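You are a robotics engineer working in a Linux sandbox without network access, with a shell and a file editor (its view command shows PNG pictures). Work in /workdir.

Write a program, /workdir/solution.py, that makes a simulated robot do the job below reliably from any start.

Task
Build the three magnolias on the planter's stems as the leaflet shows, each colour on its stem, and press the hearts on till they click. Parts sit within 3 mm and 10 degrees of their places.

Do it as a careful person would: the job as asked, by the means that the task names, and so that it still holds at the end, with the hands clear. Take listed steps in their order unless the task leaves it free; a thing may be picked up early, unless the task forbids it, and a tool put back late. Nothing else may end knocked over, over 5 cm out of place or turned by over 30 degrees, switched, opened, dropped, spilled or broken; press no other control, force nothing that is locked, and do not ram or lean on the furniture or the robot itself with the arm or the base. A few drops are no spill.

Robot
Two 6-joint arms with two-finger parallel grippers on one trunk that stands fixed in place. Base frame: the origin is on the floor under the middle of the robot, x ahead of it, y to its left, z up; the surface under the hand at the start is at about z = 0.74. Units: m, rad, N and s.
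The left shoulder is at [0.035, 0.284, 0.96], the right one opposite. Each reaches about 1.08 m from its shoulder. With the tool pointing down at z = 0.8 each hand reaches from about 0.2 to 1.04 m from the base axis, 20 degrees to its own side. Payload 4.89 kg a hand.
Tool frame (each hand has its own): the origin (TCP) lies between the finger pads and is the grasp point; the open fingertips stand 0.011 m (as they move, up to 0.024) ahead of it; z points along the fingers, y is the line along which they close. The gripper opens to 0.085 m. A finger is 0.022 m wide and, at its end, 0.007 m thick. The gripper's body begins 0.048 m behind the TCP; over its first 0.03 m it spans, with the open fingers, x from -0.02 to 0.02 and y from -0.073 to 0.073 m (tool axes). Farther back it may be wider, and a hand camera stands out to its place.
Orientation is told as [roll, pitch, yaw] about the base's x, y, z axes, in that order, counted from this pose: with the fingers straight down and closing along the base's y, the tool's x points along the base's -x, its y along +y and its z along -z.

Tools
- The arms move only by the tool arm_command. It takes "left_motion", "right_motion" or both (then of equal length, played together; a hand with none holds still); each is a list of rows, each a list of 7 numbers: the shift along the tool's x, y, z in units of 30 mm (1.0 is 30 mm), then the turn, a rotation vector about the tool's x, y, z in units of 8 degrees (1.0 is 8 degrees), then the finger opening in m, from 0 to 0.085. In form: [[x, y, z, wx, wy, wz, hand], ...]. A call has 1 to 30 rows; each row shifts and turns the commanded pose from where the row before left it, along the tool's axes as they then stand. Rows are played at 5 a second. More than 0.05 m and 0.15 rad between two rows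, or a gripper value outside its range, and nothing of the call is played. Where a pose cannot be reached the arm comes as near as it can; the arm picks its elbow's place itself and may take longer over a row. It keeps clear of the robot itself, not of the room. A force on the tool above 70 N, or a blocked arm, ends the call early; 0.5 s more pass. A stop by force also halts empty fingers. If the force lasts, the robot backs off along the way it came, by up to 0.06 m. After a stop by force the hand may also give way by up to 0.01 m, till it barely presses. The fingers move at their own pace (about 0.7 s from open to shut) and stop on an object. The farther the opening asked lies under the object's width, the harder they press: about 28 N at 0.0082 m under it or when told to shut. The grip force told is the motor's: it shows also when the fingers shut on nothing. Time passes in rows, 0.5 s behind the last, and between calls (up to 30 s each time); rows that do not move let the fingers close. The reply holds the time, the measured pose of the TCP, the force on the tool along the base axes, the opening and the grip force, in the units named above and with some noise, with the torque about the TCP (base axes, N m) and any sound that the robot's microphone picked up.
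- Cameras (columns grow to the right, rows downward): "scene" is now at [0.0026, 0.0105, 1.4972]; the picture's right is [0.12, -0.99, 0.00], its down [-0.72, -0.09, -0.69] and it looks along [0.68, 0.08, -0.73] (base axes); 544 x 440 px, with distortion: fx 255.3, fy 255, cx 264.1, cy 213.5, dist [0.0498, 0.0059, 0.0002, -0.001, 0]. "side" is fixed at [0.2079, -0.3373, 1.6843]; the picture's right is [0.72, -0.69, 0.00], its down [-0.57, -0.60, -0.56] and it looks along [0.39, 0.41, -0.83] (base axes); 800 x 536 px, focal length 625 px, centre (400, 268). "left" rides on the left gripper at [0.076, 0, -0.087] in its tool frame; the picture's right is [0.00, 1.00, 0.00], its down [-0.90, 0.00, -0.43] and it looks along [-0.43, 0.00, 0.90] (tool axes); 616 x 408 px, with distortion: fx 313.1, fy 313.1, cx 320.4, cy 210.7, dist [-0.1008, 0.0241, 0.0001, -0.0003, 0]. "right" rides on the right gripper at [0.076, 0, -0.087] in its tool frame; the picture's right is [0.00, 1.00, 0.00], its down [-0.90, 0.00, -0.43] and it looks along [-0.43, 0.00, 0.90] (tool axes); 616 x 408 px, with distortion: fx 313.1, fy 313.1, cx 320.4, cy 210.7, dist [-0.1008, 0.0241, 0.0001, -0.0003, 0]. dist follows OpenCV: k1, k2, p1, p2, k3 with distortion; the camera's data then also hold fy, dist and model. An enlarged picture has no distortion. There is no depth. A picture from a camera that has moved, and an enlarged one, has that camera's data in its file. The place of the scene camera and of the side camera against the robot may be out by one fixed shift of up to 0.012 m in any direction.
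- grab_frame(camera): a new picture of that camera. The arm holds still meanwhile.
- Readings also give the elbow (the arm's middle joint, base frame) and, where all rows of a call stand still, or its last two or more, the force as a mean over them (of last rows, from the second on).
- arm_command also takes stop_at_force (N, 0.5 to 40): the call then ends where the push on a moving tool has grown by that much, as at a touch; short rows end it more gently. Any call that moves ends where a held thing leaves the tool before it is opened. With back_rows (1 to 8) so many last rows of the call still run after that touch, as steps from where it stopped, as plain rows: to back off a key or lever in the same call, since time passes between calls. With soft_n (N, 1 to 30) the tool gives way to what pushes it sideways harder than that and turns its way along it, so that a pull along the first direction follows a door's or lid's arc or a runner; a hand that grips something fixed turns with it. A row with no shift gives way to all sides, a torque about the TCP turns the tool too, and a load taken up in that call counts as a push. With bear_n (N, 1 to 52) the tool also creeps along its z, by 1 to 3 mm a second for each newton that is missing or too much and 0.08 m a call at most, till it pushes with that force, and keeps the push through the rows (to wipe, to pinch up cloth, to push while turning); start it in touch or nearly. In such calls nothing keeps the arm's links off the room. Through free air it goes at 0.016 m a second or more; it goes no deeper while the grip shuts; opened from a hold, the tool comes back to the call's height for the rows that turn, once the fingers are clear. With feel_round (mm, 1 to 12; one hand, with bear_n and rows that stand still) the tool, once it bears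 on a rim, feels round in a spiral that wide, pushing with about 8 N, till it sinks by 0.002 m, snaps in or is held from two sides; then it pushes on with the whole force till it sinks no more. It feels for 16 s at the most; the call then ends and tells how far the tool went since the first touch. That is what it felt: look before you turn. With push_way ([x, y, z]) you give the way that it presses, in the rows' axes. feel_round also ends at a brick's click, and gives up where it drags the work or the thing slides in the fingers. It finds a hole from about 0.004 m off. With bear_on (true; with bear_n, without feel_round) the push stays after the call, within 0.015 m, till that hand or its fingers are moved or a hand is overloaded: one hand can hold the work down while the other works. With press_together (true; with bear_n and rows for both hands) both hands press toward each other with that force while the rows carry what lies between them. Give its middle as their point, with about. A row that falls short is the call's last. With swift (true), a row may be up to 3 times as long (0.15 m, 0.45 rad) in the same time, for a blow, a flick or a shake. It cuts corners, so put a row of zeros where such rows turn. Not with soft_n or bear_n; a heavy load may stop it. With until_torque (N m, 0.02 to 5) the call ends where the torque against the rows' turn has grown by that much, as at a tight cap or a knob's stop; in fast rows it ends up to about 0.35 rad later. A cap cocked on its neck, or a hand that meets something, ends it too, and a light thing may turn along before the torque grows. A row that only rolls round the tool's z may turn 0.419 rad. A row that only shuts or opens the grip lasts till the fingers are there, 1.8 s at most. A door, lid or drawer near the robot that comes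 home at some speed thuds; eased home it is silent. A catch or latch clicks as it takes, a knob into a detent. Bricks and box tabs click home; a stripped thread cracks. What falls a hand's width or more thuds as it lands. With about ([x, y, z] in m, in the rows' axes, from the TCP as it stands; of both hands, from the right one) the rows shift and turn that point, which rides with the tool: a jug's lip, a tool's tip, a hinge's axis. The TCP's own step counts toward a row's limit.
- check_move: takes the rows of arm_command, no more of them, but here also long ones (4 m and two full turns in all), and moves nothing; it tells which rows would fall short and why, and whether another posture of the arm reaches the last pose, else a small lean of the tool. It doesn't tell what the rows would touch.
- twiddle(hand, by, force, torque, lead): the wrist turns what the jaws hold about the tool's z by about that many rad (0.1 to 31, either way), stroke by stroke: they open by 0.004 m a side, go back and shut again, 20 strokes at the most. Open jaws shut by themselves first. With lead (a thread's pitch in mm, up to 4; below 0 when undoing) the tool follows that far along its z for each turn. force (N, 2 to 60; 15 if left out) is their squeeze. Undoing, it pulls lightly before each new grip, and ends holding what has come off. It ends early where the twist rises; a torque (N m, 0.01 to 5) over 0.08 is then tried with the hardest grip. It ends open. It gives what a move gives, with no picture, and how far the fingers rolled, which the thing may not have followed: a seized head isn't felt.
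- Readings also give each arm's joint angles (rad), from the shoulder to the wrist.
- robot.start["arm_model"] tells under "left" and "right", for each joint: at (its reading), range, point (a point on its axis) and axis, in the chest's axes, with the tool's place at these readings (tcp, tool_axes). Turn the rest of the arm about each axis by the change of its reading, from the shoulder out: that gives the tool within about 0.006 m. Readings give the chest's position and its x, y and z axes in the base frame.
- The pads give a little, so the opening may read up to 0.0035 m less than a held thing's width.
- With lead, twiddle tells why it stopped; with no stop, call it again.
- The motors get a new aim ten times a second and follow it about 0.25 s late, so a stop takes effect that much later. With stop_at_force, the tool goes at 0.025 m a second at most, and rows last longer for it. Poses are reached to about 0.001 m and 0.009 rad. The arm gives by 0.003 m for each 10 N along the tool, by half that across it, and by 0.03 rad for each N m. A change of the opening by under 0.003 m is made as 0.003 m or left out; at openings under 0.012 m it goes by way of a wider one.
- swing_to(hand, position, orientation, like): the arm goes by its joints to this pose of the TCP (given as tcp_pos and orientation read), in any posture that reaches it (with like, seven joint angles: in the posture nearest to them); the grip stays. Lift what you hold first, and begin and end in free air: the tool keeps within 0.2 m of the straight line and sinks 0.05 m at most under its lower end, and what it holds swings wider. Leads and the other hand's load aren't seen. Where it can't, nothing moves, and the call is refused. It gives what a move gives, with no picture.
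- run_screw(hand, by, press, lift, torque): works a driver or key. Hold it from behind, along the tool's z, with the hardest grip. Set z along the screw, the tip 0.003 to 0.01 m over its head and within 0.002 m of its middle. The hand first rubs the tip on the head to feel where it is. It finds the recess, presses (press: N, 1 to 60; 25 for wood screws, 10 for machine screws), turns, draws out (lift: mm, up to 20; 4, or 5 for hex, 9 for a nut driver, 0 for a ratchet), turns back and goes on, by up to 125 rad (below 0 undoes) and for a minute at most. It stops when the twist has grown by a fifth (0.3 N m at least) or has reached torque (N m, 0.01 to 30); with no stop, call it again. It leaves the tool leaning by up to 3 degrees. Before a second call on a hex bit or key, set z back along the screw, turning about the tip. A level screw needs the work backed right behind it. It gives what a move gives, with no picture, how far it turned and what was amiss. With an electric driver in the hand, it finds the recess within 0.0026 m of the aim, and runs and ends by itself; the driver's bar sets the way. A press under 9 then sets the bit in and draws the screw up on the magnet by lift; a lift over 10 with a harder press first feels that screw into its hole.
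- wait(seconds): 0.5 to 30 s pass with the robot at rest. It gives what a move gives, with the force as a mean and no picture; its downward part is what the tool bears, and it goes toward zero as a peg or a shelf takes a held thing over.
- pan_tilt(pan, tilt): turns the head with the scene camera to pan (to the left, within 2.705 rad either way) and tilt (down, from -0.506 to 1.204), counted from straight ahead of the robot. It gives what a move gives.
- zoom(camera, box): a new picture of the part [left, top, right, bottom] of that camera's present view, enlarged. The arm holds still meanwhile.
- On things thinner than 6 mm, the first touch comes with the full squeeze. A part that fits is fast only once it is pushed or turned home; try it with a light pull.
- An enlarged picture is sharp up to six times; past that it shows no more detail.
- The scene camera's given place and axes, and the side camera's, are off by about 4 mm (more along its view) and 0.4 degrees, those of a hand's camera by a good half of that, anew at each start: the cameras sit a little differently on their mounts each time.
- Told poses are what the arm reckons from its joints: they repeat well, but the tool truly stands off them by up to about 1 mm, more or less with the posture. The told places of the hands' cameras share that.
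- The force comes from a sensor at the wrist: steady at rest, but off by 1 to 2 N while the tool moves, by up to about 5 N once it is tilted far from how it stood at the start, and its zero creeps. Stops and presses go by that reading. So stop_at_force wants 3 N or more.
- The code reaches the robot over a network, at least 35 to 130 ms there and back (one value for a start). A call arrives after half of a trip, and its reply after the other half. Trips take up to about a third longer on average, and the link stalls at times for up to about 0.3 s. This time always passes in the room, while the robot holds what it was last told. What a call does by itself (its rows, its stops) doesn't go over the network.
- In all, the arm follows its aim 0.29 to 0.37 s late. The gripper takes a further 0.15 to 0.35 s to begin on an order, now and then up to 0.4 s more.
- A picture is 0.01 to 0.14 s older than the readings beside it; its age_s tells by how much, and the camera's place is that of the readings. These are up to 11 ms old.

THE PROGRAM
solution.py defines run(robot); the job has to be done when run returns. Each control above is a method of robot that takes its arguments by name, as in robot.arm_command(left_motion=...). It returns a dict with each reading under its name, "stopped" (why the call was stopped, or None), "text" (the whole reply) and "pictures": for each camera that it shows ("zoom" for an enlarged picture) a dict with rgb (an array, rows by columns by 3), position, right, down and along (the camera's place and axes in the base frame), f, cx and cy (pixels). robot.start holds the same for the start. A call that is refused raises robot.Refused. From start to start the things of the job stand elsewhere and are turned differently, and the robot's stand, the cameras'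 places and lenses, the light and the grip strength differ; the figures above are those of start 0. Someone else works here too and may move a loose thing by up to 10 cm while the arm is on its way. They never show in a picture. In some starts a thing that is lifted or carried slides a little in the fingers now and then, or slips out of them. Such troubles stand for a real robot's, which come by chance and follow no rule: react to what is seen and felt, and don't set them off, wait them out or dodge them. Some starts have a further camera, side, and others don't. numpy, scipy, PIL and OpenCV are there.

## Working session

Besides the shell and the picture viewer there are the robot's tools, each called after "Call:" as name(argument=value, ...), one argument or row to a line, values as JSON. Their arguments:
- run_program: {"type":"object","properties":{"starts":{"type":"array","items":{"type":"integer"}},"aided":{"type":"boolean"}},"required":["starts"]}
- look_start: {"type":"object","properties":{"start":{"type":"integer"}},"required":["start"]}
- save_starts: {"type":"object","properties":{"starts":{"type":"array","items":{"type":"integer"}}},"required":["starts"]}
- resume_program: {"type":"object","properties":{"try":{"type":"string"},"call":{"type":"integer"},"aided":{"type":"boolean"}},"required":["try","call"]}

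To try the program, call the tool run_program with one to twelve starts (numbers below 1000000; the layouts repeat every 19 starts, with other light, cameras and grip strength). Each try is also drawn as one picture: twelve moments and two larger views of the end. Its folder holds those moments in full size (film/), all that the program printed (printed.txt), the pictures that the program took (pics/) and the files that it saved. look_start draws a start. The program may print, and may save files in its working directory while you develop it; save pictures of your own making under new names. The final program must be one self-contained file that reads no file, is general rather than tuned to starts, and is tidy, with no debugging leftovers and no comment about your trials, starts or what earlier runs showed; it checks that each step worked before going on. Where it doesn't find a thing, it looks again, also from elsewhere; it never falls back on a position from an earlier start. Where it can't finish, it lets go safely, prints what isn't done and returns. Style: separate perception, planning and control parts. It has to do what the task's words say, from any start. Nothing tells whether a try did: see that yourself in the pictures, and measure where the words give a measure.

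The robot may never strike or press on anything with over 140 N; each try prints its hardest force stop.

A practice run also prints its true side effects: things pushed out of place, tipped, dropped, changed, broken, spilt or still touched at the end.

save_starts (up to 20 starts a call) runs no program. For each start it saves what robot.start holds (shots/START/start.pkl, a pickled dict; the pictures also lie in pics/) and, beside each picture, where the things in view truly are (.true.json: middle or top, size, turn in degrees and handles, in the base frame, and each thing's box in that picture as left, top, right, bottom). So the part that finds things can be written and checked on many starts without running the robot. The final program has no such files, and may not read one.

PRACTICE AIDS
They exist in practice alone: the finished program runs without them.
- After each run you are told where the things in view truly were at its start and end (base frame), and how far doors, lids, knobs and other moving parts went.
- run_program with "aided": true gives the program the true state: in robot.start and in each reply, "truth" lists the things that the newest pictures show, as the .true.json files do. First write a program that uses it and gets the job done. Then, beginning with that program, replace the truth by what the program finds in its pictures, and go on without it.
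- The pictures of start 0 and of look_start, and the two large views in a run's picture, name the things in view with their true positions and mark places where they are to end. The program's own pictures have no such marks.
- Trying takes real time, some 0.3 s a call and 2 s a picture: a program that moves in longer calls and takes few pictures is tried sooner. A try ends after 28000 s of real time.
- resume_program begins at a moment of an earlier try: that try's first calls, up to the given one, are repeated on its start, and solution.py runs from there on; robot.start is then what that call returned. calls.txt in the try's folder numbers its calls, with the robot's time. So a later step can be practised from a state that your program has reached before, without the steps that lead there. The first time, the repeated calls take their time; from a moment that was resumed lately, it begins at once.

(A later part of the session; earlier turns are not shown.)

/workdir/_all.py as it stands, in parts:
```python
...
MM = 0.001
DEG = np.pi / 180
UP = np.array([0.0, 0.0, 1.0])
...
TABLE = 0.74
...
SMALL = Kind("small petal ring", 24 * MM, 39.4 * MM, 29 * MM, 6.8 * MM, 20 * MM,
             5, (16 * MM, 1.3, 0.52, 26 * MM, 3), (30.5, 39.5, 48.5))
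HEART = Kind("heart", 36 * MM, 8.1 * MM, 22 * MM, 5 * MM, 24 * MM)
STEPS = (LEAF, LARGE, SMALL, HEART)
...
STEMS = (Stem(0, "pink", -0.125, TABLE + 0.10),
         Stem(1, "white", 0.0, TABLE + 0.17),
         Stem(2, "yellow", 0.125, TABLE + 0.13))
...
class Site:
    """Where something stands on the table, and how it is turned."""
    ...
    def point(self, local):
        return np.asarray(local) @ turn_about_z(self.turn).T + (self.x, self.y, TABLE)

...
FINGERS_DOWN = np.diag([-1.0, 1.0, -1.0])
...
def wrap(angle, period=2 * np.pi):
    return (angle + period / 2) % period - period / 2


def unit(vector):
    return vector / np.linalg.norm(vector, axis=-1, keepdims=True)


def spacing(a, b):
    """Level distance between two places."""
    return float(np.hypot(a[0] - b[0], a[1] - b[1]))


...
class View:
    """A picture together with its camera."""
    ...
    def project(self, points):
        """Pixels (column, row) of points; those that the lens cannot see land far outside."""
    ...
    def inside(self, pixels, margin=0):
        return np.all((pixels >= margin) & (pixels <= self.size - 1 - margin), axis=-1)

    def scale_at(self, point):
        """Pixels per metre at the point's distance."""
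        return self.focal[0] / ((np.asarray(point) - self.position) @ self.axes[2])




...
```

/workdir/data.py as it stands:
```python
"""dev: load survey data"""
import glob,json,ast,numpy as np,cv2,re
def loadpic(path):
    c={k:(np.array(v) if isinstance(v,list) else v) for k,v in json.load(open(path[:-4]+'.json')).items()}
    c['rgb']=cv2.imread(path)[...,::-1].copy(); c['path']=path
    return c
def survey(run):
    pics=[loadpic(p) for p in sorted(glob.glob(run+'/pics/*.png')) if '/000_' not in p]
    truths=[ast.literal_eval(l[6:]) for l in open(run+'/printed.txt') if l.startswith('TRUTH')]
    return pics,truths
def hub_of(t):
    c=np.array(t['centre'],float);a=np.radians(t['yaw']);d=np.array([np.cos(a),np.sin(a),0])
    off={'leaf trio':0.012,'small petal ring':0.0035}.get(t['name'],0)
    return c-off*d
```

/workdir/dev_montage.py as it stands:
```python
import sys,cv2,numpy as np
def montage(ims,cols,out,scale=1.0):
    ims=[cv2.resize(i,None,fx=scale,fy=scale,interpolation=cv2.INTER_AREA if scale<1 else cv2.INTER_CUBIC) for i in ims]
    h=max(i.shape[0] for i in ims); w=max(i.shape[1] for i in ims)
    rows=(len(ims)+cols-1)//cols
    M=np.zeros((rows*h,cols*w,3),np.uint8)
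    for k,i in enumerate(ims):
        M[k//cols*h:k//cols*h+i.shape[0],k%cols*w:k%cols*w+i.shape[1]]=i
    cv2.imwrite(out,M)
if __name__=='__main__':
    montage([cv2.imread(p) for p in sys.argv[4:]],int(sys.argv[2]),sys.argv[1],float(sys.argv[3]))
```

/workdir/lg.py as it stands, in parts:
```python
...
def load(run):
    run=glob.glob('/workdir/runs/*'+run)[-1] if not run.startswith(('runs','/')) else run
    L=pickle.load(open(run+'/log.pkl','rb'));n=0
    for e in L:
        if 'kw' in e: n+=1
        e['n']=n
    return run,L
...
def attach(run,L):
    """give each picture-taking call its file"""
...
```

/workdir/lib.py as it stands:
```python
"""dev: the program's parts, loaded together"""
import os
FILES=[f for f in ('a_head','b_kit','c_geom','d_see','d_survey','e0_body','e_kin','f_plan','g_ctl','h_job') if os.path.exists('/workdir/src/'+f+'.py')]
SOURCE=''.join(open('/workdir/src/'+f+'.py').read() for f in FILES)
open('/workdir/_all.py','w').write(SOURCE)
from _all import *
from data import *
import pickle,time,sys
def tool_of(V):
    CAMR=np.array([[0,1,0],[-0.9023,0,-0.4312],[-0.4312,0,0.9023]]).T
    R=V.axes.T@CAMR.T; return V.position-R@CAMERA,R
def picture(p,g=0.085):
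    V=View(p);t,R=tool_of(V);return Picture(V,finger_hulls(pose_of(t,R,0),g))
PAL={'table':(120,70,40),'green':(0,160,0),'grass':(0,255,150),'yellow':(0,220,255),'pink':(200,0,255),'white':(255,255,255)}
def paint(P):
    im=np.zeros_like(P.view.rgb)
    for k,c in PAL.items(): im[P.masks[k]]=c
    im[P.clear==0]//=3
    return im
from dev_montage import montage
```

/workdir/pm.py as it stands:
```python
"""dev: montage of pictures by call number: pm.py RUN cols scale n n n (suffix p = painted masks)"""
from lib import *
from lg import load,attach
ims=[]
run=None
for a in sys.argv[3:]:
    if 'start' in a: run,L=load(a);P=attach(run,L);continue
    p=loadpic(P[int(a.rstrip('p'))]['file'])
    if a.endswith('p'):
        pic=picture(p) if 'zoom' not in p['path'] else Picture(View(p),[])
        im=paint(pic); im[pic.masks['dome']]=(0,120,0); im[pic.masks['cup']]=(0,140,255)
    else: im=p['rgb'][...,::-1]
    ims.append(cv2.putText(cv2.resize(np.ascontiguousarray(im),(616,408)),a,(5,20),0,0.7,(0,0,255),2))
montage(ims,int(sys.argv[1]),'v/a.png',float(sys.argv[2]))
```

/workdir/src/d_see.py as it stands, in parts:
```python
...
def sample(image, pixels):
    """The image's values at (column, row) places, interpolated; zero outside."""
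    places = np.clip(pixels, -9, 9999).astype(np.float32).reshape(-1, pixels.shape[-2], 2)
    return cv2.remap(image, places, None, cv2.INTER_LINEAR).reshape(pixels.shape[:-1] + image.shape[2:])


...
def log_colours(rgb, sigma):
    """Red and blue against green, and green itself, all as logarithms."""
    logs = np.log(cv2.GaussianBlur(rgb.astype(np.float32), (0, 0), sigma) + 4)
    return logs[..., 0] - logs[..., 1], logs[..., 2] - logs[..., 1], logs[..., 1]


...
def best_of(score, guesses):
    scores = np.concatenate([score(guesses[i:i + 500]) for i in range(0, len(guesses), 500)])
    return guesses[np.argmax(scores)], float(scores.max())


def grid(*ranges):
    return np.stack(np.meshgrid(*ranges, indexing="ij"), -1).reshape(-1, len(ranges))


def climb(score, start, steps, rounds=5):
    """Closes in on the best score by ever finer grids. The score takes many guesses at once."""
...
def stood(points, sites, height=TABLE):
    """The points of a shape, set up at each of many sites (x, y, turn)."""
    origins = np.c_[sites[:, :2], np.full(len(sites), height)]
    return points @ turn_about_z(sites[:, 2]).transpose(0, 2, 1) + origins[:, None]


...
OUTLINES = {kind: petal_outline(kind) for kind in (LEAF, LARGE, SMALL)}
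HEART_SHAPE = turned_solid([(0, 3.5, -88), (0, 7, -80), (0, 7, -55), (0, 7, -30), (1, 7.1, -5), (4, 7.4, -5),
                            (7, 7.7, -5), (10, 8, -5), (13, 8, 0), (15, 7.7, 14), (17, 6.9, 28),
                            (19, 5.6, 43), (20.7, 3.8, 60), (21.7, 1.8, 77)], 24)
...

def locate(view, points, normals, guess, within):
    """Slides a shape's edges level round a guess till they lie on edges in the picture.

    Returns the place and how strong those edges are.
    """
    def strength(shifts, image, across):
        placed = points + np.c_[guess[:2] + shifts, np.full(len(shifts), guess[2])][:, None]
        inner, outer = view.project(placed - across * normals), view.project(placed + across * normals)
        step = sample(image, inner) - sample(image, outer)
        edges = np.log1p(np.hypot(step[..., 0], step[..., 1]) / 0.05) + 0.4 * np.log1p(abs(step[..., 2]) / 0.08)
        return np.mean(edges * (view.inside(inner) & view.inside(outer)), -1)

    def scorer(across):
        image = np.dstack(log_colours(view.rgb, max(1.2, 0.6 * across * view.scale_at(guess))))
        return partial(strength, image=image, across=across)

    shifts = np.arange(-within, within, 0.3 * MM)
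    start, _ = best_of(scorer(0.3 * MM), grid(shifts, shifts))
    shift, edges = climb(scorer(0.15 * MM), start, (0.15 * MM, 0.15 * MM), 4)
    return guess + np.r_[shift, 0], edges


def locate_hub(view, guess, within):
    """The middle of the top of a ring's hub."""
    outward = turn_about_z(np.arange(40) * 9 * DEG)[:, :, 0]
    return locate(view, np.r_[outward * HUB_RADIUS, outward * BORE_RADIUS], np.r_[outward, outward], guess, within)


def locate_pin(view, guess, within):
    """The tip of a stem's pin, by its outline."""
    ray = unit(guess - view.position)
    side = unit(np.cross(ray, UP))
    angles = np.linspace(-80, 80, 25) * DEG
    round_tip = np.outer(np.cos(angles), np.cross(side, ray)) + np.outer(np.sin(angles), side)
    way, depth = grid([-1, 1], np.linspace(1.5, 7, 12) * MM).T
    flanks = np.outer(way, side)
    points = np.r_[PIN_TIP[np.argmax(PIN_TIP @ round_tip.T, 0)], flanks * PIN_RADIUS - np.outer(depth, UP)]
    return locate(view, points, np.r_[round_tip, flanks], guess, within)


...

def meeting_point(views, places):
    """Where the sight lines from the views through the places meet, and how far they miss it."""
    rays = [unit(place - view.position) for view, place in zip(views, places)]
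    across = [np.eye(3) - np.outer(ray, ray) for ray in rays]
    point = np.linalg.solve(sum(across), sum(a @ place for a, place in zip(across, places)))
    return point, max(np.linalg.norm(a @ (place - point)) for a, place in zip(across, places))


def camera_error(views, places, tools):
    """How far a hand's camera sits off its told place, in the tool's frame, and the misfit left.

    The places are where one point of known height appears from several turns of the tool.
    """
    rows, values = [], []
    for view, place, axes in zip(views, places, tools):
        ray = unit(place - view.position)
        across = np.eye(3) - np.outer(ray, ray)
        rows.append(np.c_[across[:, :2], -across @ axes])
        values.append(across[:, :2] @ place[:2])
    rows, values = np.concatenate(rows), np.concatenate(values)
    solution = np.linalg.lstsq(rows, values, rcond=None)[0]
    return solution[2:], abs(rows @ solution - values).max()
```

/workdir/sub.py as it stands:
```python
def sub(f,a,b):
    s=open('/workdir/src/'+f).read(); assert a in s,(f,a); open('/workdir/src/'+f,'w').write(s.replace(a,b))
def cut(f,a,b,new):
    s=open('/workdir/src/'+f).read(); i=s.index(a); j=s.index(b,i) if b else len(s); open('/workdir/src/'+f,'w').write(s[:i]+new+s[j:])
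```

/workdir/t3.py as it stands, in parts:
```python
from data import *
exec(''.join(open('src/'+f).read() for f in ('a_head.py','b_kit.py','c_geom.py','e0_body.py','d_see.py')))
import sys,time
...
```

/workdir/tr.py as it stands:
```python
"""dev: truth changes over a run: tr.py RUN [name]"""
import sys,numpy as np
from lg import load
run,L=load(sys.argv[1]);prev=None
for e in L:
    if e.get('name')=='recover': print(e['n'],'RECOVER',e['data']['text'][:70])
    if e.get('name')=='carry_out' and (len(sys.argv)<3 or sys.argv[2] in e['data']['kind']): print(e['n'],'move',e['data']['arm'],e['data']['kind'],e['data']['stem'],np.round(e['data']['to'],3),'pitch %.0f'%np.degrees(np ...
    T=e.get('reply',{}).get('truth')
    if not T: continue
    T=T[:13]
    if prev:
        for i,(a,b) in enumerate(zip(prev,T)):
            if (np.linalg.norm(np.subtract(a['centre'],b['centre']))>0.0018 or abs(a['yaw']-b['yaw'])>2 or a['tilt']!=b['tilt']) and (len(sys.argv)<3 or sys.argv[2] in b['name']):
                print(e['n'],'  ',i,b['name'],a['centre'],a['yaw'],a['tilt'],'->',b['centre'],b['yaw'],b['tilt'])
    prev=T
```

```bash
cd /workdir && cat > judge.py <<'EOF'
"""dev: end state of aided runs against the task's tolerances"""
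from lib import *
from lg import load
import glob
COL=['green','pink','pink','green','white','white','green','yellow','yellow',None,None,None]
def judge(T,COLS=None):
    p=T[0];site=Site(*p['centre'][:2],np.radians(p['yaw']));worst=[0,0];bad=[]
    for kind in STEPS:
        for stem in STEMS:
            seat=site.point((stem.along,0,stem.collar+kind.seat-TABLE))+UP*kind.height/2
            t=min((t for t in T[1:13] if t['name'].endswith(kind.name)),key=lambda t:np.linalg.norm(hub_of(t)-seat))
            d=np.linalg.norm(hub_of(t)-seat)*1e3
            y=abs(np.degrees(wrap(np.radians(t['yaw']-p['yaw']-kind.turns[stem.index]),2*np.pi/kind.petals))) if kind.petals else 0
            worst=np.maximum(worst,[d,y])
            if d>2.8 or y>5 or t.get('tilt',0)>4: bad.append('%s/%s d%.0f y%.0f t%s'%(kind.name[:5],stem.colour,d,y,t.get('tilt')))
    return 'worst %.1f mm %.0f deg %s'%(*worst,bad)
if __name__=='__main__':
  for run in sorted(sum((glob.glob('/workdir/runs/'+a) for a in sys.argv[1:]),[])):
    run,L=load(run)
    T=[e['reply']['truth'] for e in L if 'truth' in e.get('reply',{})][-1]
    print(run[-11:],judge(T))
EOF
python judge.py '012*'; python inhand.py '012*'; python tr.py 012_start38 | grep -B4 -A3 RECOVER | cut -c1-150
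```

```text
012_start38 worst 131.2 mm 7 deg ['leaf /yellow d1 y7 t0', 'heart/yellow d131 y0 t0']
012_start39 worst 2.5 mm 2 deg []
012_start40 worst 2.2 mm 1 deg []
012_start41 worst 1.7 mm 2 deg []
012_start42 worst 2.2 mm 3 deg []
012_start43 worst 1.7 mm 1 deg []
012_start38: ..
    127 left leaf  d[ 0.4 -0.2  0. ] yaw-4 tilt0 gap 0.0144>0.0140........
012_start39: ......
    212 left small d[ 2.4 -1.  -0.3] yaw0 tilt0 gap 0.0149>0.0149.....
012_start40: ............
012_start41: ............
012_start42: ............
012_start43: .....
    186 left large d[ 0.8 -1.1 -2. ] yaw0 tilt1 gap 0.0139>0.0139.
    232 left small d[ 2.4 -1.  -0.5] yaw-0 tilt0 gap 0.0139>0.0139....
33 move left leaf trio 0 [0.678 0.27  0.84 ] pitch 0
45    7 leaf trio [0.796, 0.398, 0.746] -14.0 0 -> [0.796, 0.398, 0.79] -14.0 0
46    7 leaf trio [0.796, 0.398, 0.79] -14.0 0 -> [0.788, 0.404, 0.746] 3.0 0
46 RECOVER the left arm was stopped: stopped in row 3 (left hand): the held thing
47 move left leaf trio 0 [0.677 0.271 0.84 ] pitch 0
58    1 leaf trio [0.571, 0.528, 0.746] -90.0 0 -> [0.571, 0.528, 0.791] -90.0 0
59    1 leaf trio [0.571, 0.528, 0.791] -90.0 0 -> [0.665, 0.268, 0.909] -166.0 0
--
135    7 leaf trio [0.745, 0.019, 0.908] -50.0 0 -> [0.745, 0.019, 0.891] -50.0 0
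136    7 leaf trio [0.745, 0.019, 0.891] -50.0 0 -> [0.745, 0.019, 0.876] -50.0 0
138    7 leaf trio [0.745, 0.019, 0.876] -50.0 0 -> [0.745, 0.019, 0.876] -53.0 0
141 move left large petal ring 0 [0.677 0.271 0.852] pitch 0
152 RECOVER the part has left the fingers
169 move left large petal ring 0 [0.677 0.271 0.852] pitch 0
180    2 large petal ring [0.597, -0.304, 0.751] 92.0 0 -> [0.597, -0.304, 0.796] 92.0 0
181    2 large petal ring [0.597, -0.304, 0.796] 92.0 0 -> [0.677, 0.271, 0.914] 104.0 0
--
362 move right heart None [0.53 0.1  0.74] pitch 38
366 move right heart None [0.53 0.1  0.74] pitch 38
373    11 flower heart [0.528, 0.1, 0.748] 157.0 90 -> [0.528, 0.1, 0.793] 157.0 90
374    11 flower heart [0.528, 0.1, 0.793] 157.0 90 -> [0.498, 0.164, 0.752] -80.0 176
374 RECOVER the right arm was stopped: stopped in row 20 (right hand): the held th
375    11 flower heart [0.498, 0.164, 0.752] -80.0 176 -> [0.499, 0.165, 0.751] -79.0 180
375 move right heart None [0.53 0.02 0.74] pitch 38
381    12 flower heart [0.51, 0.012, 0.748] -153.0 90 -> [0.511, 0.012, 0.748] 71.0 90
--
400    12 flower heart [0.53, 0.022, 0.795] 88.0 0 -> [0.708, 0.149, 0.984] 102.0 1
402    12 flower heart [0.708, 0.149, 0.984] 102.0 1 -> [0.708, 0.149, 0.969] 102.0 1
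403    12 flower heart [0.708, 0.149, 0.969] 102.0 1 -> [0.707, 0.149, 0.957] 101.0 0
422 move left heart None [0.53 0.07 0.74] pitch 38
426 RECOVER the heart is not where it was
440 move left heart None [0.53 0.07 0.74] pitch 38
444 RECOVER the heart is not where it was
472 move right heart None [0.52  0.089 0.748] pitch 0
477 RECOVER the heart is not where it was
490 move right heart None [0.53 0.07 0.74] pitch 52
495 RECOVER the heart is not where it was
```

```bash
cd /workdir && for r in 012_start39 012_start42; do python tr.py $r | grep -B3 -A3 RECOVER | cut -c1-150; done; python lg.py 012_start38 122 140 | cut -c1-170; python pm.py 3 1 012_start38 424 424p 426 127 140 401
```

```text
176    8 large petal ring [0.838, 0.041, 0.913] 105.0 0 -> [0.838, 0.041, 0.893] 105.0 0
181 move left small petal ring 0 [0.859 0.29  0.864] pitch 0
189    3 small petal ring [0.674, 0.234, 0.754] 62.0 0 -> [0.602, 0.223, 0.754] 63.0 0
192 RECOVER the fingers did not get hold of the small petal ring
193 move left small petal ring 0 [0.859 0.29  0.864] pitch 0
199 move left small petal ring 0 [0.859 0.29  0.864] pitch 0
210    3 small petal ring [0.602, 0.223, 0.755] 63.0 0 -> [0.602, 0.223, 0.799] 63.0 0
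239    9 small petal ring [0.76, 0.08, 0.923] -111.0 0 -> [0.76, 0.08, 0.908] -111.0 0
244 move right heart None [0.556 0.18  0.748] pitch 15
251    11 flower heart [0.639, 0.277, 0.748] 24.0 90 -> [0.608, 0.338, 0.748] 85.0 90
253 RECOVER the fingers did not get hold of the heart
254 move right heart None [0.556 0.18  0.748] pitch 15
256 move left heart None [0.53  0.221 0.748] pitch 7
263    11 flower heart [0.608, 0.338, 0.748] 85.0 90 -> [0.609, 0.34, 0.748] 82.0 90
122 t=186 move_alone.travel.play l2 [0.7761, 0.403, 0.8134] F[-0.8, -0.7, -0.4] g0.0216
123 t=189 grasp.lower.play l12 [0.7754, 0.403, 0.7684] F[-0.5, -0.3, 0.3] g0.0216
124 t=190 grasp.set_fingers.play l2 [0.7754, 0.403, 0.7682] F[-0.1, -0.1, 0.0] g0.0144
125 t=192 grasp.rise.play l4 [0.7756, 0.403, 0.8133] F[0.0, 0.1, -0.3] g0.0144
     *grasp foot=[-0.0013  0.      0.0282] axes=z[ 0. -0. -1.]x-164
126 t=196 move_alone.travel.play l19 [0.7357, 0.0288, 0.9602] F[-0.5, -0.2, 0.3] g0.0140
127 t=0 carry_out.mount.close_up
128 t=198 mount.lower.play l5 [0.7358, 0.0288, 0.9444] F[-0.6, -0.1, 0.1] g0.0140
129 t=199 mount.trim.play l1 [0.7369, 0.0287, 0.9445] F[-0.2, 0.2, -0.3] g0.0140
130 t=200 mount.trim.play l1 [0.7368, 0.0299, 0.9447] F[-0.3, 0.0, 0.3] g0.0140
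131 t=201 mount.trim.play l1 [0.7359, 0.0286, 0.9445] F[-0.6, 0.1, 0.1] g0.0140
132 t=204 lower_foot.lower.play l9 [0.7365, 0.0285, 0.9369] F[0.4, -0.6, -0.5] g0.0140 STOP:stopped in row 9 (left hand): the force on the tool changed by as much
133 t=205 lower_foot.lower.play l2 [0.7365, 0.0286, 0.9372] F[0.3, -3.0, -0.5] g0.0140
134 t=206 lower_foot.lower.play l14 [0.7367, 0.0284, 0.9302] F[-0.1, -0.8, -0.1] g0.0140 STOP:stopped in row 4 (left hand): the force on the tool changed by as much
135 t=208 lower_foot.lower.play l13 [0.7365, 0.0284, 0.9126] F[0.2, -1.5, -0.7] g0.0140 STOP:stopped in row 6 (left hand): the force on the tool changed by as much
136 t=211 lower_foot.lower.play l10 [0.7366, 0.0285, 0.898] F[-0.3, -1.1, 1.0] g0.0140 STOP:stopped in row 10 (left hand): the force on the tool changed by as muc
137 t=212 let_go.rise.play l1 [0.7366, 0.0286, 0.898] F[0.8, -3.3, 0.0] g0.0140
138 t=213 let_go.set_fingers.play l2 [0.7365, 0.0298, 0.898] F[-0.3, -0.4, 0.0] g0.0212
139 t=214 let_go.rise.play l5 [0.7361, 0.0293, 0.971] F[-0.3, 0.0, -0.6] g0.0212
140 t=216 mount.set_fingers.play l2 [0.736, 0.0293, 0.9711] F[-0.6, -0.1, -0.6] g0.0852Traceback (most recent call last):
  File "/workdir/pm.py", line 8, in <module>
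    p=loadpic(P[int(a.rstrip('p'))]['file'])
              ~^^^^^^^^^^^^^^^^^^^^
KeyError: 140
```

```bash
cd /workdir && python lg.py 012_start43 0 500 | grep "mount.close_up" | cut -d' ' -f1 | tr '\n' ' '; python lg.py 012_start38 380 430 | grep "close_up\|shot" | tr '\n' ' '; python pm.py 3 1 012_start38 424 424p 425 127 141 401 012_start43 186 232 
```

```text
47 56 69 80 97 108 135 149 162 173 186 195 208 219 232 244 257 269 294 301 342 353 381 391 390 t=0 carry_out.measure_pin.close_up 392 t=0 carry_out.measure_pin.close_up 394 t=0 g.look_at.shot 395 t=0 g.look_at.close_up 401 t=0 carry_out.mount.close_up 408 t=0 carry_out.mount.close_up 411 t=0 look_round.survey.shot 413 t=0 look_round.survey.shot 416 t=0 look_round.survey.shot 418 t=0 look_round.survey.shot 420 t=0 look_round.survey.shot 422 t=0 look_round.survey.shot 424 t=0 g.look_at.shot 426 t=0 g.look_at.shot 429 t=0 look_round.survey.shot Traceback (most recent call last):
  File "/workdir/pm.py", line 8, in <module>
    p=loadpic(P[int(a.rstrip('p'))]['file'])
              ~^^^^^^^^^^^^^^^^^^^^
KeyError: 425
```

```bash
cd /workdir && python pm.py 3 1 012_start38 424 424p 401 127 141 408 012_start43 186 232 294
```

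```text
(no output)
```

View /workdir/v/a.png

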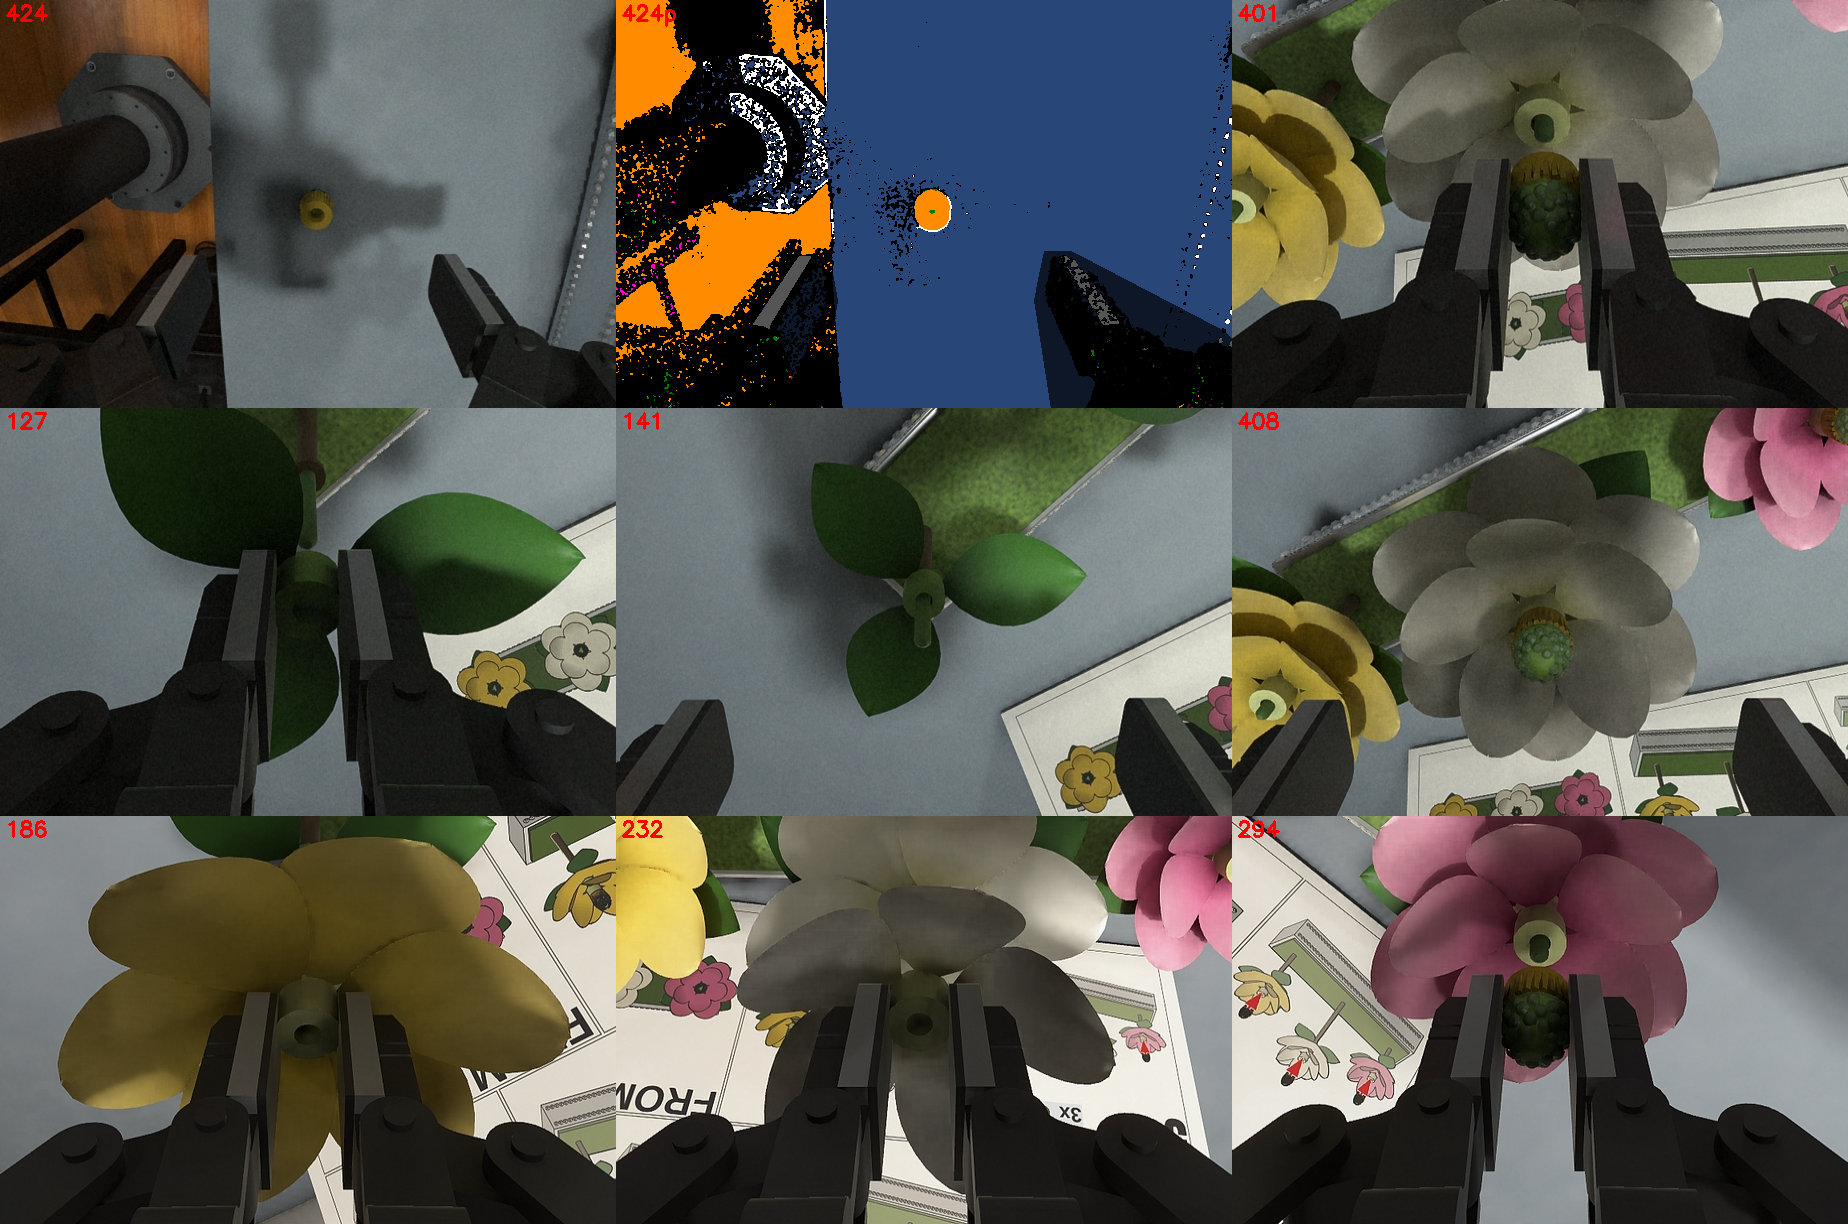

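```bash
cd /workdir && cat > slides.py <<'EOF'
"""dev: how held things moved in the tool frame between calls"""
from lib import *
from lg import load
import glob
np.set_printoptions(precision=1,suppress=True)
for run in sorted(sum((glob.glob('/workdir/runs/'+a) for a in sys.argv[1:]),[])):
    run,L=load(run);prev=None;n=0
    for e in L:
        if e['kind']!='arm_command': continue
        arm='left' if 'left_motion' in e['kw'] else 'right';r=e['reply']
        if e['kw'][arm+'_motion'][-1][6]>0 or 'truth' not in r: prev=None;continue
        R=Rotation.from_euler('xyz',r[arm+'_orientation']).as_matrix()@FINGERS_DOWN;tcp=np.array(r[arm+'_tcp_pos'])
        T=r['truth'][:13]
        if prev is None: i=min(range(1,13),key=lambda i:np.linalg.norm(hub_of(T[i])-tcp-R[:,2]*0.022));n+=1
        t=T[i];d=(hub_of(t)-tcp)@R*1e3
        yaw=t['yaw']-np.degrees(r[arm+'_orientation'][2]);cur=(d,yaw,t['tilt'],r[arm+'_finger_gap'])
        if prev and e['stack'][-2] in('travel','rise'):
            dd=d-prev[0];dy=wrap(yaw-prev[1],360) if 'heart' not in t['name'] else 0
            if np.linalg.norm(dd)>2.2 or abs(dy)>2.5 or (abs(t['tilt']-prev[2])>2 and abs(t['tilt']-prev[2])<60) or abs(cur[3]-prev[3])>3e-4:
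                print(run[-11:],e['n'],e['stack'][-2],t['name'][:12],dd,'yaw %.0f'%dy,'tilt',prev[2],t['tilt'],'gap',prev[3],cur[3])
        prev=cur
    print(run[-11:],n,'carries')
EOF
python slides.py '010*' '011*' '012*'; python lg.py 012_start38 149 153 | cut -c1-200;  python tr.py 012_start38 large | head
```

```text
/010_start0 14 carries
011_start32 11 carries
011_start33 151 travel large petal  [ -1.3  60.7 120.7] yaw -13 tilt 0 0 gap 0.0148 0.0
011_start33 152 rise large petal  [ 1.7  0.6 19.8] yaw -0 tilt 0 0 gap 0.0 0.0
011_start33 153 travel large petal  [-314.7 -296.   191. ] yaw -6 tilt 0 0 gap 0.0 0.0
011_start33 6 carries
011_start34 18 carries
011_start35 13 carries
011_start36 195 travel large petal  [ 0.1 -0.1 -0.6] yaw -2 tilt 0 0 gap 0.0149 0.0144
011_start36 15 carries
011_start37 11 carries
012_start38 46 travel leaf trio [-40.3 -14.5 146.3] yaw 17 tilt 0 0 gap 0.0148 0.0
012_start38 47 rise leaf trio [-0.6 -0.  19.9] yaw 0 tilt 0 0 gap 0.0 0.0
012_start38 126 travel leaf trio [-0.3 -0.7 -0.1] yaw -4 tilt 0 0 gap 0.0144 0.014
012_start38 152 rise large petal  [ 0.   0.9 43.9] yaw -1 tilt 0 0 gap 0.0148 0.0
012_start38 153 rise large petal  [-0.1 -0.3 19.5] yaw 0 tilt 0 0 gap 0.0 0.0
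012_start38 154 travel large petal  [-151.6 -875.3  265.5] yaw -41 tilt 0 0 gap 0.0 0.0
012_start38 155 travel large petal  [5.9 1.  3.3] yaw -1 tilt 0 0 gap 0.0 0.0
012_start38 322 travel flower heart [ 0.9 -0.9  0.8] yaw 0 tilt 90 5 gap 0.016 0.0152
012_start38 374 travel flower heart [-78.9  -5.7 -28.9] yaw 0 tilt 90 176 gap 0.0156 0.0
012_start38 375 rise flower heart [-16.6  -1.2  12.8] yaw 0 tilt 176 180 gap 0.0 0.0
012_start38 17 carries
012_start39 18 carries
012_start40 15 carries
012_start41 332 rise flower heart [0. 0. 0.] yaw 0 tilt 0 0 gap 0.0157 0.016
012_start41 16 carries
012_start42 19 carries
012_start43 17 carries
149 t=227 move_alone.travel.play l2 [0.5959, -0.3039, 0.8146] F[-0.2, -0.3, -0.1] g0.0216
150 t=230 grasp.lower.play l12 [0.5959, -0.3042, 0.7696] F[-0.5, -0.4, 0.3] g0.0212
151 t=232 grasp.set_fingers.play l2 [0.5959, -0.3041, 0.7697] F[-0.3, -0.6, 0.2] g0.0148
152 t=233 grasp.rise.play l4 [0.5954, -0.304, 0.8136] F[-0.6, -0.5, -0.1] g0.0000 STOP:stopped in row 4 (left hand): the held thing left the tool; the comman
     *grasp foot=[-0.0008 -0.      0.0297] axes=z[ 0.  0. -1.]x104
     *recover text=the part has left the fingers
153 t=234 recover.rise.play l2 [0.5956, -0.3038, 0.8331] F[-0.7, -0.4, -0.3] g0.0000
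46 RECOVER the left arm was stopped: stopped in row 3 (left hand): the held thing
141 move left large petal ring 0 [0.677 0.271 0.852] pitch 0
152 RECOVER the part has left the fingers
169 move left large petal ring 0 [0.677 0.271 0.852] pitch 0
180    2 large petal ring [0.597, -0.304, 0.751] 92.0 0 -> [0.597, -0.304, 0.796] 92.0 0
181    2 large petal ring [0.597, -0.304, 0.796] 92.0 0 -> [0.677, 0.271, 0.914] 104.0 0
183    2 large petal ring [0.677, 0.271, 0.914] 104.0 0 -> [0.677, 0.271, 0.898] 104.0 0
184    2 large petal ring [0.677, 0.271, 0.898] 104.0 0 -> [0.677, 0.271, 0.889] 104.0 0
185    2 large petal ring [0.677, 0.271, 0.889] 104.0 0 -> [0.677, 0.271, 0.863] 104.0 0
190 move left large petal ring 1 [0.708 0.15  0.922] pitch 0
```

```bash
cd /workdir && cat > /tmp/e.py <<'EOF'
from sub import *
cut('d_see.py','def locate(view','def locate_hub','''class Edges:
    """A view's edges, of whatever colours, at one fineness."""

    def __init__(self, view, near, across):
        self.view, self.across = view, across
        self.image = np.dstack(log_colours(view.rgb, max(1.2, 0.6 * across * view.scale_at(near))))

    def strength(self, points, normals):
        """How strong the edges are that run through the points, on average."""
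        inner, outer = (self.view.project(points + side * self.across * normals) for side in (-1, 1))
        step = sample(self.image, inner) - sample(self.image, outer)
        edges = np.log1p(np.hypot(step[..., 0], step[..., 1]) / 0.05) + 0.4 * np.log1p(abs(step[..., 2]) / 0.08)
        return np.mean(edges * (self.view.inside(inner) & self.view.inside(outer)), -1)


def locate(view, points, normals, guess, within):
    """Slides a shape's edges level round a guess till they lie on edges in the picture.

    Returns the place and how strong those edges are.
    """
    def scorer(across):
        edges = Edges(view, guess, across)
        return lambda shifts: edges.strength(points + guess + np.pad(shifts, ((0, 0), (0, 1)))[:, None], normals)

    shifts = np.arange(-within, within, 0.3 * MM)
    start, _ = best_of(scorer(0.3 * MM), grid(shifts, shifts))
    shift, strength = climb(scorer(0.15 * MM), start, (0.15 * MM, 0.15 * MM), 4)
    return guess + np.r_[shift, 0], strength


def mounted_turn(view, kind, foot):
    """How a ring is turned on its stem, and by how much its outline stands out from other turns."""
    edge, normal = OUTLINES[kind]
    edges = Edges(view, foot, 0.7 * MM)

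    def score(sites):
        return edges.strength(stood(edge, sites, foot[2]), stood(normal, sites * (0, 0, 1), 0))

    shifts = np.array([-1, 0, 1]) * MM
    sites = grid(foot[0] + shifts, foot[1] + shifts, np.arange(0, 360 / kind.petals, 1.5) * DEG)
    (_, _, turn), strength = climb(score, best_of(score, sites)[0], (0.4 * MM, 0.4 * MM, 0.6 * DEG), 3)
    return turn, strength - np.median(score(sites))


''')
EOF
python /tmp/e.py && cat > t12.py <<'EOF'
from lib import *
from lg import load,attach
import glob
def posts(run):
    run,L=load(run);P=attach(run,L);errs={}
    for i,e in enumerate(L):
        if e['kind']=='arm_command': last=e; arm='left' if 'left_motion' in e['kw'] else 'right'
        if e.get('name')=='camera_error' and e['data']['misfit']<4e-4: errs[arm]=errs.get(arm,0)+e['data']['error']
        if e.get('name')=='carry_out': co=e['data']
        if e.get('name')=='meeting_point': tip=e['data']['tip']
        if e['kind']=='zoom' and 'mount' in e['stack'] and last['reply'][arm+'_finger_gap']>0.05:
            R=Rotation.from_euler('xyz',last['reply'][arm+'_orientation']).as_matrix()@FINGERS_DOWN
            kind=[k for k in STEPS if k.name==co['kind']][0];stem=STEMS[co['stem']]
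            foot=np.r_[tip[:2],stem.collar+kind.seat]
            t=min((t for t in e['reply']['truth'] if t['name'].endswith(kind.name)),key=lambda t:np.linalg.norm(np.array(t['centre'])-foot))
            yield e['n'],kind,stem,foot,t,View(loadpic(e['file']),R@errs.get(arm,np.zeros(3)))
if __name__=='__main__':
  for run in sorted(sum((glob.glob('/workdir/runs/'+a) for a in sys.argv[1:]),[])):
    out=[]
    for n,kind,stem,foot,t,V in posts(run):
        if kind is HEART: continue
        turn,s=mounted_turn(V,kind,foot)
        out.append('%+.1f/%.2f/%.2f'%(np.degrees(wrap(turn-np.radians(t['yaw']),2*np.pi/kind.petals)),s,mounted_turn(V,STEPS[STEPS.index(kind)+1],foot+UP*0.012)[1] if kind is not SMALL else 0))
    print(run[-7:],' '.join(out))
EOF
python t12.py '010*' '011*' '012*'
```

```text
_start0 +0.4/1.35/0.24 -0.4/1.75/0.26 +0.2/1.58/0.19 -0.2/1.54/0.36 +0.5/1.12/0.25 +0.0/1.35/0.56 +0.2/1.03/0.00 +0.4/0.68/0.00 +0.5/1.21/0.00
start32 -0.5/1.80/0.29 -0.3/1.77/0.17 +0.2/1.95/0.22 +0.2/1.91/0.37 +0.5/1.31/0.21 +0.4/1.94/0.45 +0.2/0.97/0.00 -0.1/0.57/0.00 +0.2/1.06/0.00
start33 +0.4/1.36/0.20 -0.0/1.66/0.26 +0.1/1.49/0.15 -0.1/1.25/0.44
start34 -0.4/1.67/0.18 -0.0/1.91/0.28 +0.7/1.40/0.16 +0.4/1.75/0.32 -0.3/1.33/0.30 +0.3/1.78/0.44 -0.2/1.01/0.00 +0.4/0.55/0.00 -0.0/1.04/0.00
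start35 -0.5/1.60/0.23 +0.2/1.61/0.21 +0.5/1.87/0.24 +0.4/1.80/0.27 -0.6/1.46/0.20 -0.5/1.79/0.45 +0.4/1.10/0.00 -0.2/0.68/0.00 +0.5/0.90/0.00
start36 -0.3/1.75/0.21 -0.7/1.87/0.30 +0.6/1.97/0.23 -0.2/1.90/0.25 -0.0/1.35/0.24 -0.0/1.80/0.49 +0.0/1.12/0.00 +0.4/0.64/0.00 +0.9/1.18/0.00
start37 -0.4/1.73/0.33 +0.0/1.82/0.15 -0.2/2.08/0.26 -0.0/1.90/0.29 +0.1/1.48/0.21 -0.5/1.79/0.44 -0.3/1.14/0.00 +0.2/0.43/0.00 +0.0/1.25/0.00
start38 +1.0/1.41/0.20 -0.4/1.42/0.24 +0.3/1.74/0.20 -0.2/1.70/0.36 +1.0/1.11/0.21 -0.0/1.50/0.49 +0.6/1.04/0.00 +0.2/0.62/0.00 +0.1/1.16/0.00
start39 -0.1/1.79/0.20 -0.4/1.68/0.22 +0.4/2.07/0.21 +0.4/1.74/0.35 -0.5/1.33/0.17 -0.3/1.92/0.59 -0.2/0.92/0.00 -0.2/0.64/0.00 +0.3/1.10/0.00
start40 -0.0/1.68/0.22 -0.6/1.64/0.39 +0.2/1.94/0.24 +0.2/1.69/0.35 +0.0/1.26/0.25 -0.4/1.62/0.40 +0.2/1.01/0.00 -0.4/0.57/0.00 -0.5/1.29/0.00
start41 -0.5/1.52/0.22 -0.8/1.46/0.31 -0.1/1.77/0.27 -0.3/1.78/0.31 +0.2/1.21/0.23 -0.4/1.45/0.49 -0.5/0.94/0.00 -0.8/0.51/0.00 -0.4/1.08/0.00
start42 -0.9/1.53/0.21 -0.3/1.42/0.45 +0.0/1.63/0.24 -0.1/1.49/0.37 -0.3/1.22/0.26 -1.1/1.30/0.52 -0.6/0.99/0.00 -0.1/0.44/0.00 -0.3/1.17/0.00
start43 +0.2/1.77/0.19 -0.5/1.66/0.30 -0.0/1.55/0.22 +0.6/1.87/0.40 +0.5/1.31/0.17 -0.3/1.61/0.39 +0.1/1.01/0.00 +0.5/0.69/0.00 -0.4/0.94/0.00
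```

```bash
cd /workdir && cat > /tmp/e.py <<'EOF'
from sub import *
sub('d_see.py','def locate_pin(view','''def locate_heart(view, guess, within):
    """The foot of a standing heart, by the outline of its dome and flanks."""
    points, normals = HEART_SHAPE
    outline = (abs(normals @ unit(guess - view.position)) < 0.2) & (points[:, 2] > 3 * MM)
    return locate(view, points[outline], normals[outline], guess, within)


def locate_pin(view''')
EOF
python /tmp/e.py && cat > t13.py <<'EOF'
from t12 import *
for run in sorted(sum((glob.glob('/workdir/runs/'+a) for a in sys.argv[1:]),[])):
    out=[]
    for n,kind,stem,foot,t,V in posts(run):
        if kind is HEART:
            p,s=locate_heart(V,foot,7*MM); out.append('H%.1f/%.1f'%(spacing(p,foot)*1e3,s));continue
        p,s=locate_hub(V,foot+UP*0.012,7*MM);q,s2=(locate_heart(V,foot+UP*0.012,7*MM) if kind is SMALL else locate_hub(V,foot+UP*0.024,7*MM))
        out.append('%.1f/%.1f(%.1f/%.1f)'%(spacing(p,foot)*1e3,s,spacing(q,foot)*1e3,s2))
    print(run[-7:],' '.join(out))
EOF
python t13.py '011*' '012*'
```

```text
start32 0.9/0.9(5.7/0.9) 0.3/0.9(5.1/0.7) 0.6/0.8(5.1/0.7) 0.5/1.5(5.1/1.5) 0.7/1.0(5.7/0.9) 0.4/1.4(5.7/1.3) 0.4/1.6(8.1/1.8) 0.3/1.0(10.0/0.4) 0.7/1.5(8.0/1.3)
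start33 0.5/0.6(6.0/0.6) 0.4/1.0(8.5/0.9) 1.2/0.8(5.0/0.7) 0.5/1.4(5.4/1.4)
start34 0.6/0.9(5.0/0.9) 0.4/1.0(7.3/0.8) 0.4/0.8(5.5/0.7) 0.4/1.5(6.3/1.4) 0.5/1.0(6.2/0.9) 0.5/1.3(7.5/1.1) 0.5/1.7(8.0/1.5) 0.8/1.1(6.0/0.6) 0.7/1.5(6.3/0.9)
start35 1.2/0.6(3.9/0.6) 0.5/0.8(5.1/0.7) 0.9/0.6(4.9/0.6) 0.5/1.3(5.0/1.4) 0.9/0.8(4.6/0.8) 0.8/1.2(4.4/1.1) 1.1/1.5(7.1/1.9) 0.3/0.9(7.9/0.5) 0.3/1.3(7.7/1.3)
start36 0.4/0.9(5.0/0.9) 0.4/0.8(6.4/0.7) 0.3/0.7(5.0/0.6) 0.6/1.4(7.6/1.4) 0.6/0.9(5.5/0.8) 0.4/1.4(5.5/1.2) 0.4/1.6(7.8/1.8) 0.3/1.0(7.2/0.6) 0.6/1.4(5.5/1.0)
start37 0.4/0.8(5.5/0.8) 0.7/0.9(5.1/0.7) 0.6/0.8(4.8/0.7) 0.5/1.5(6.2/1.4) 0.2/0.9(5.5/0.8) 0.3/1.4(5.6/1.2) 0.4/1.7(8.3/1.7) 0.6/1.0(6.7/0.5) 0.3/1.6(4.9/1.1)
start38 0.5/0.9(5.1/0.8) 0.5/0.9(5.6/0.9) 0.7/0.8(6.2/0.7) 0.3/1.4(5.2/1.4) 0.7/1.0(5.6/0.8) 0.5/1.4(5.5/1.3) 0.4/1.6(8.2/1.7) 0.7/1.0(7.9/0.5) 0.6/1.3(7.8/1.0) H1.6/1.6 H0.9/1.1
start39 6.8/0.6(5.5/0.6) 0.2/0.9(5.4/0.8) 0.3/0.9(5.4/0.7) 0.1/1.5(5.6/1.5) 0.2/1.0(5.3/0.9) 0.4/1.4(5.7/1.2) 0.5/1.8(8.7/1.7) 0.7/1.1(6.1/0.6) 0.4/1.5(7.6/1.4) H6.4/1.6 H0.7/1.2 H1.7/1.4
start40 0.4/0.9(5.1/0.7) 0.3/0.7(5.1/0.6) 0.6/0.7(9.7/0.8) 0.3/1.5(5.7/1.4) 0.6/1.0(4.9/0.9) 0.1/1.3(5.3/1.1) 0.3/1.7(8.3/1.7) 0.5/1.0(8.1/0.5) 0.2/1.6(7.9/1.3) H6.0/1.5 H0.8/1.2 H1.2/1.4
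start41 0.6/0.8(5.8/0.8) 0.4/0.7(5.4/0.6) 0.5/0.7(5.5/0.6) 0.7/1.4(4.7/1.3) 0.5/0.8(5.4/0.7) 0.2/1.3(5.4/1.0) 0.2/1.6(8.9/1.6) 0.6/1.0(6.7/0.5) 0.8/1.5(7.7/1.3) H1.6/1.5 H0.9/1.1 H1.8/1.3
start42 0.5/1.0(5.4/0.9) 0.7/0.9(5.6/0.7) 0.9/0.8(6.1/0.7) 0.3/1.5(5.5/1.4) 0.8/1.0(5.9/0.9) 1.0/1.5(6.1/1.2) 0.6/1.8(8.7/1.8) 1.0/1.1(8.5/0.4) 0.3/1.8(3.9/1.0) H1.7/1.7 H1.6/1.2 H2.2/1.3
start43 0.7/0.8(5.9/0.8) 0.7/0.8(6.8/0.7) 0.7/0.8(7.1/0.7) 0.6/1.5(6.0/1.4) 0.5/0.9(5.0/0.9) 0.2/1.4(6.7/1.1) 0.6/1.6(8.0/1.8) 0.6/1.0(7.4/0.5) 0.8/1.6(4.9/0.8) H1.7/1.6 H1.5/1.1 H1.9/1.5
```

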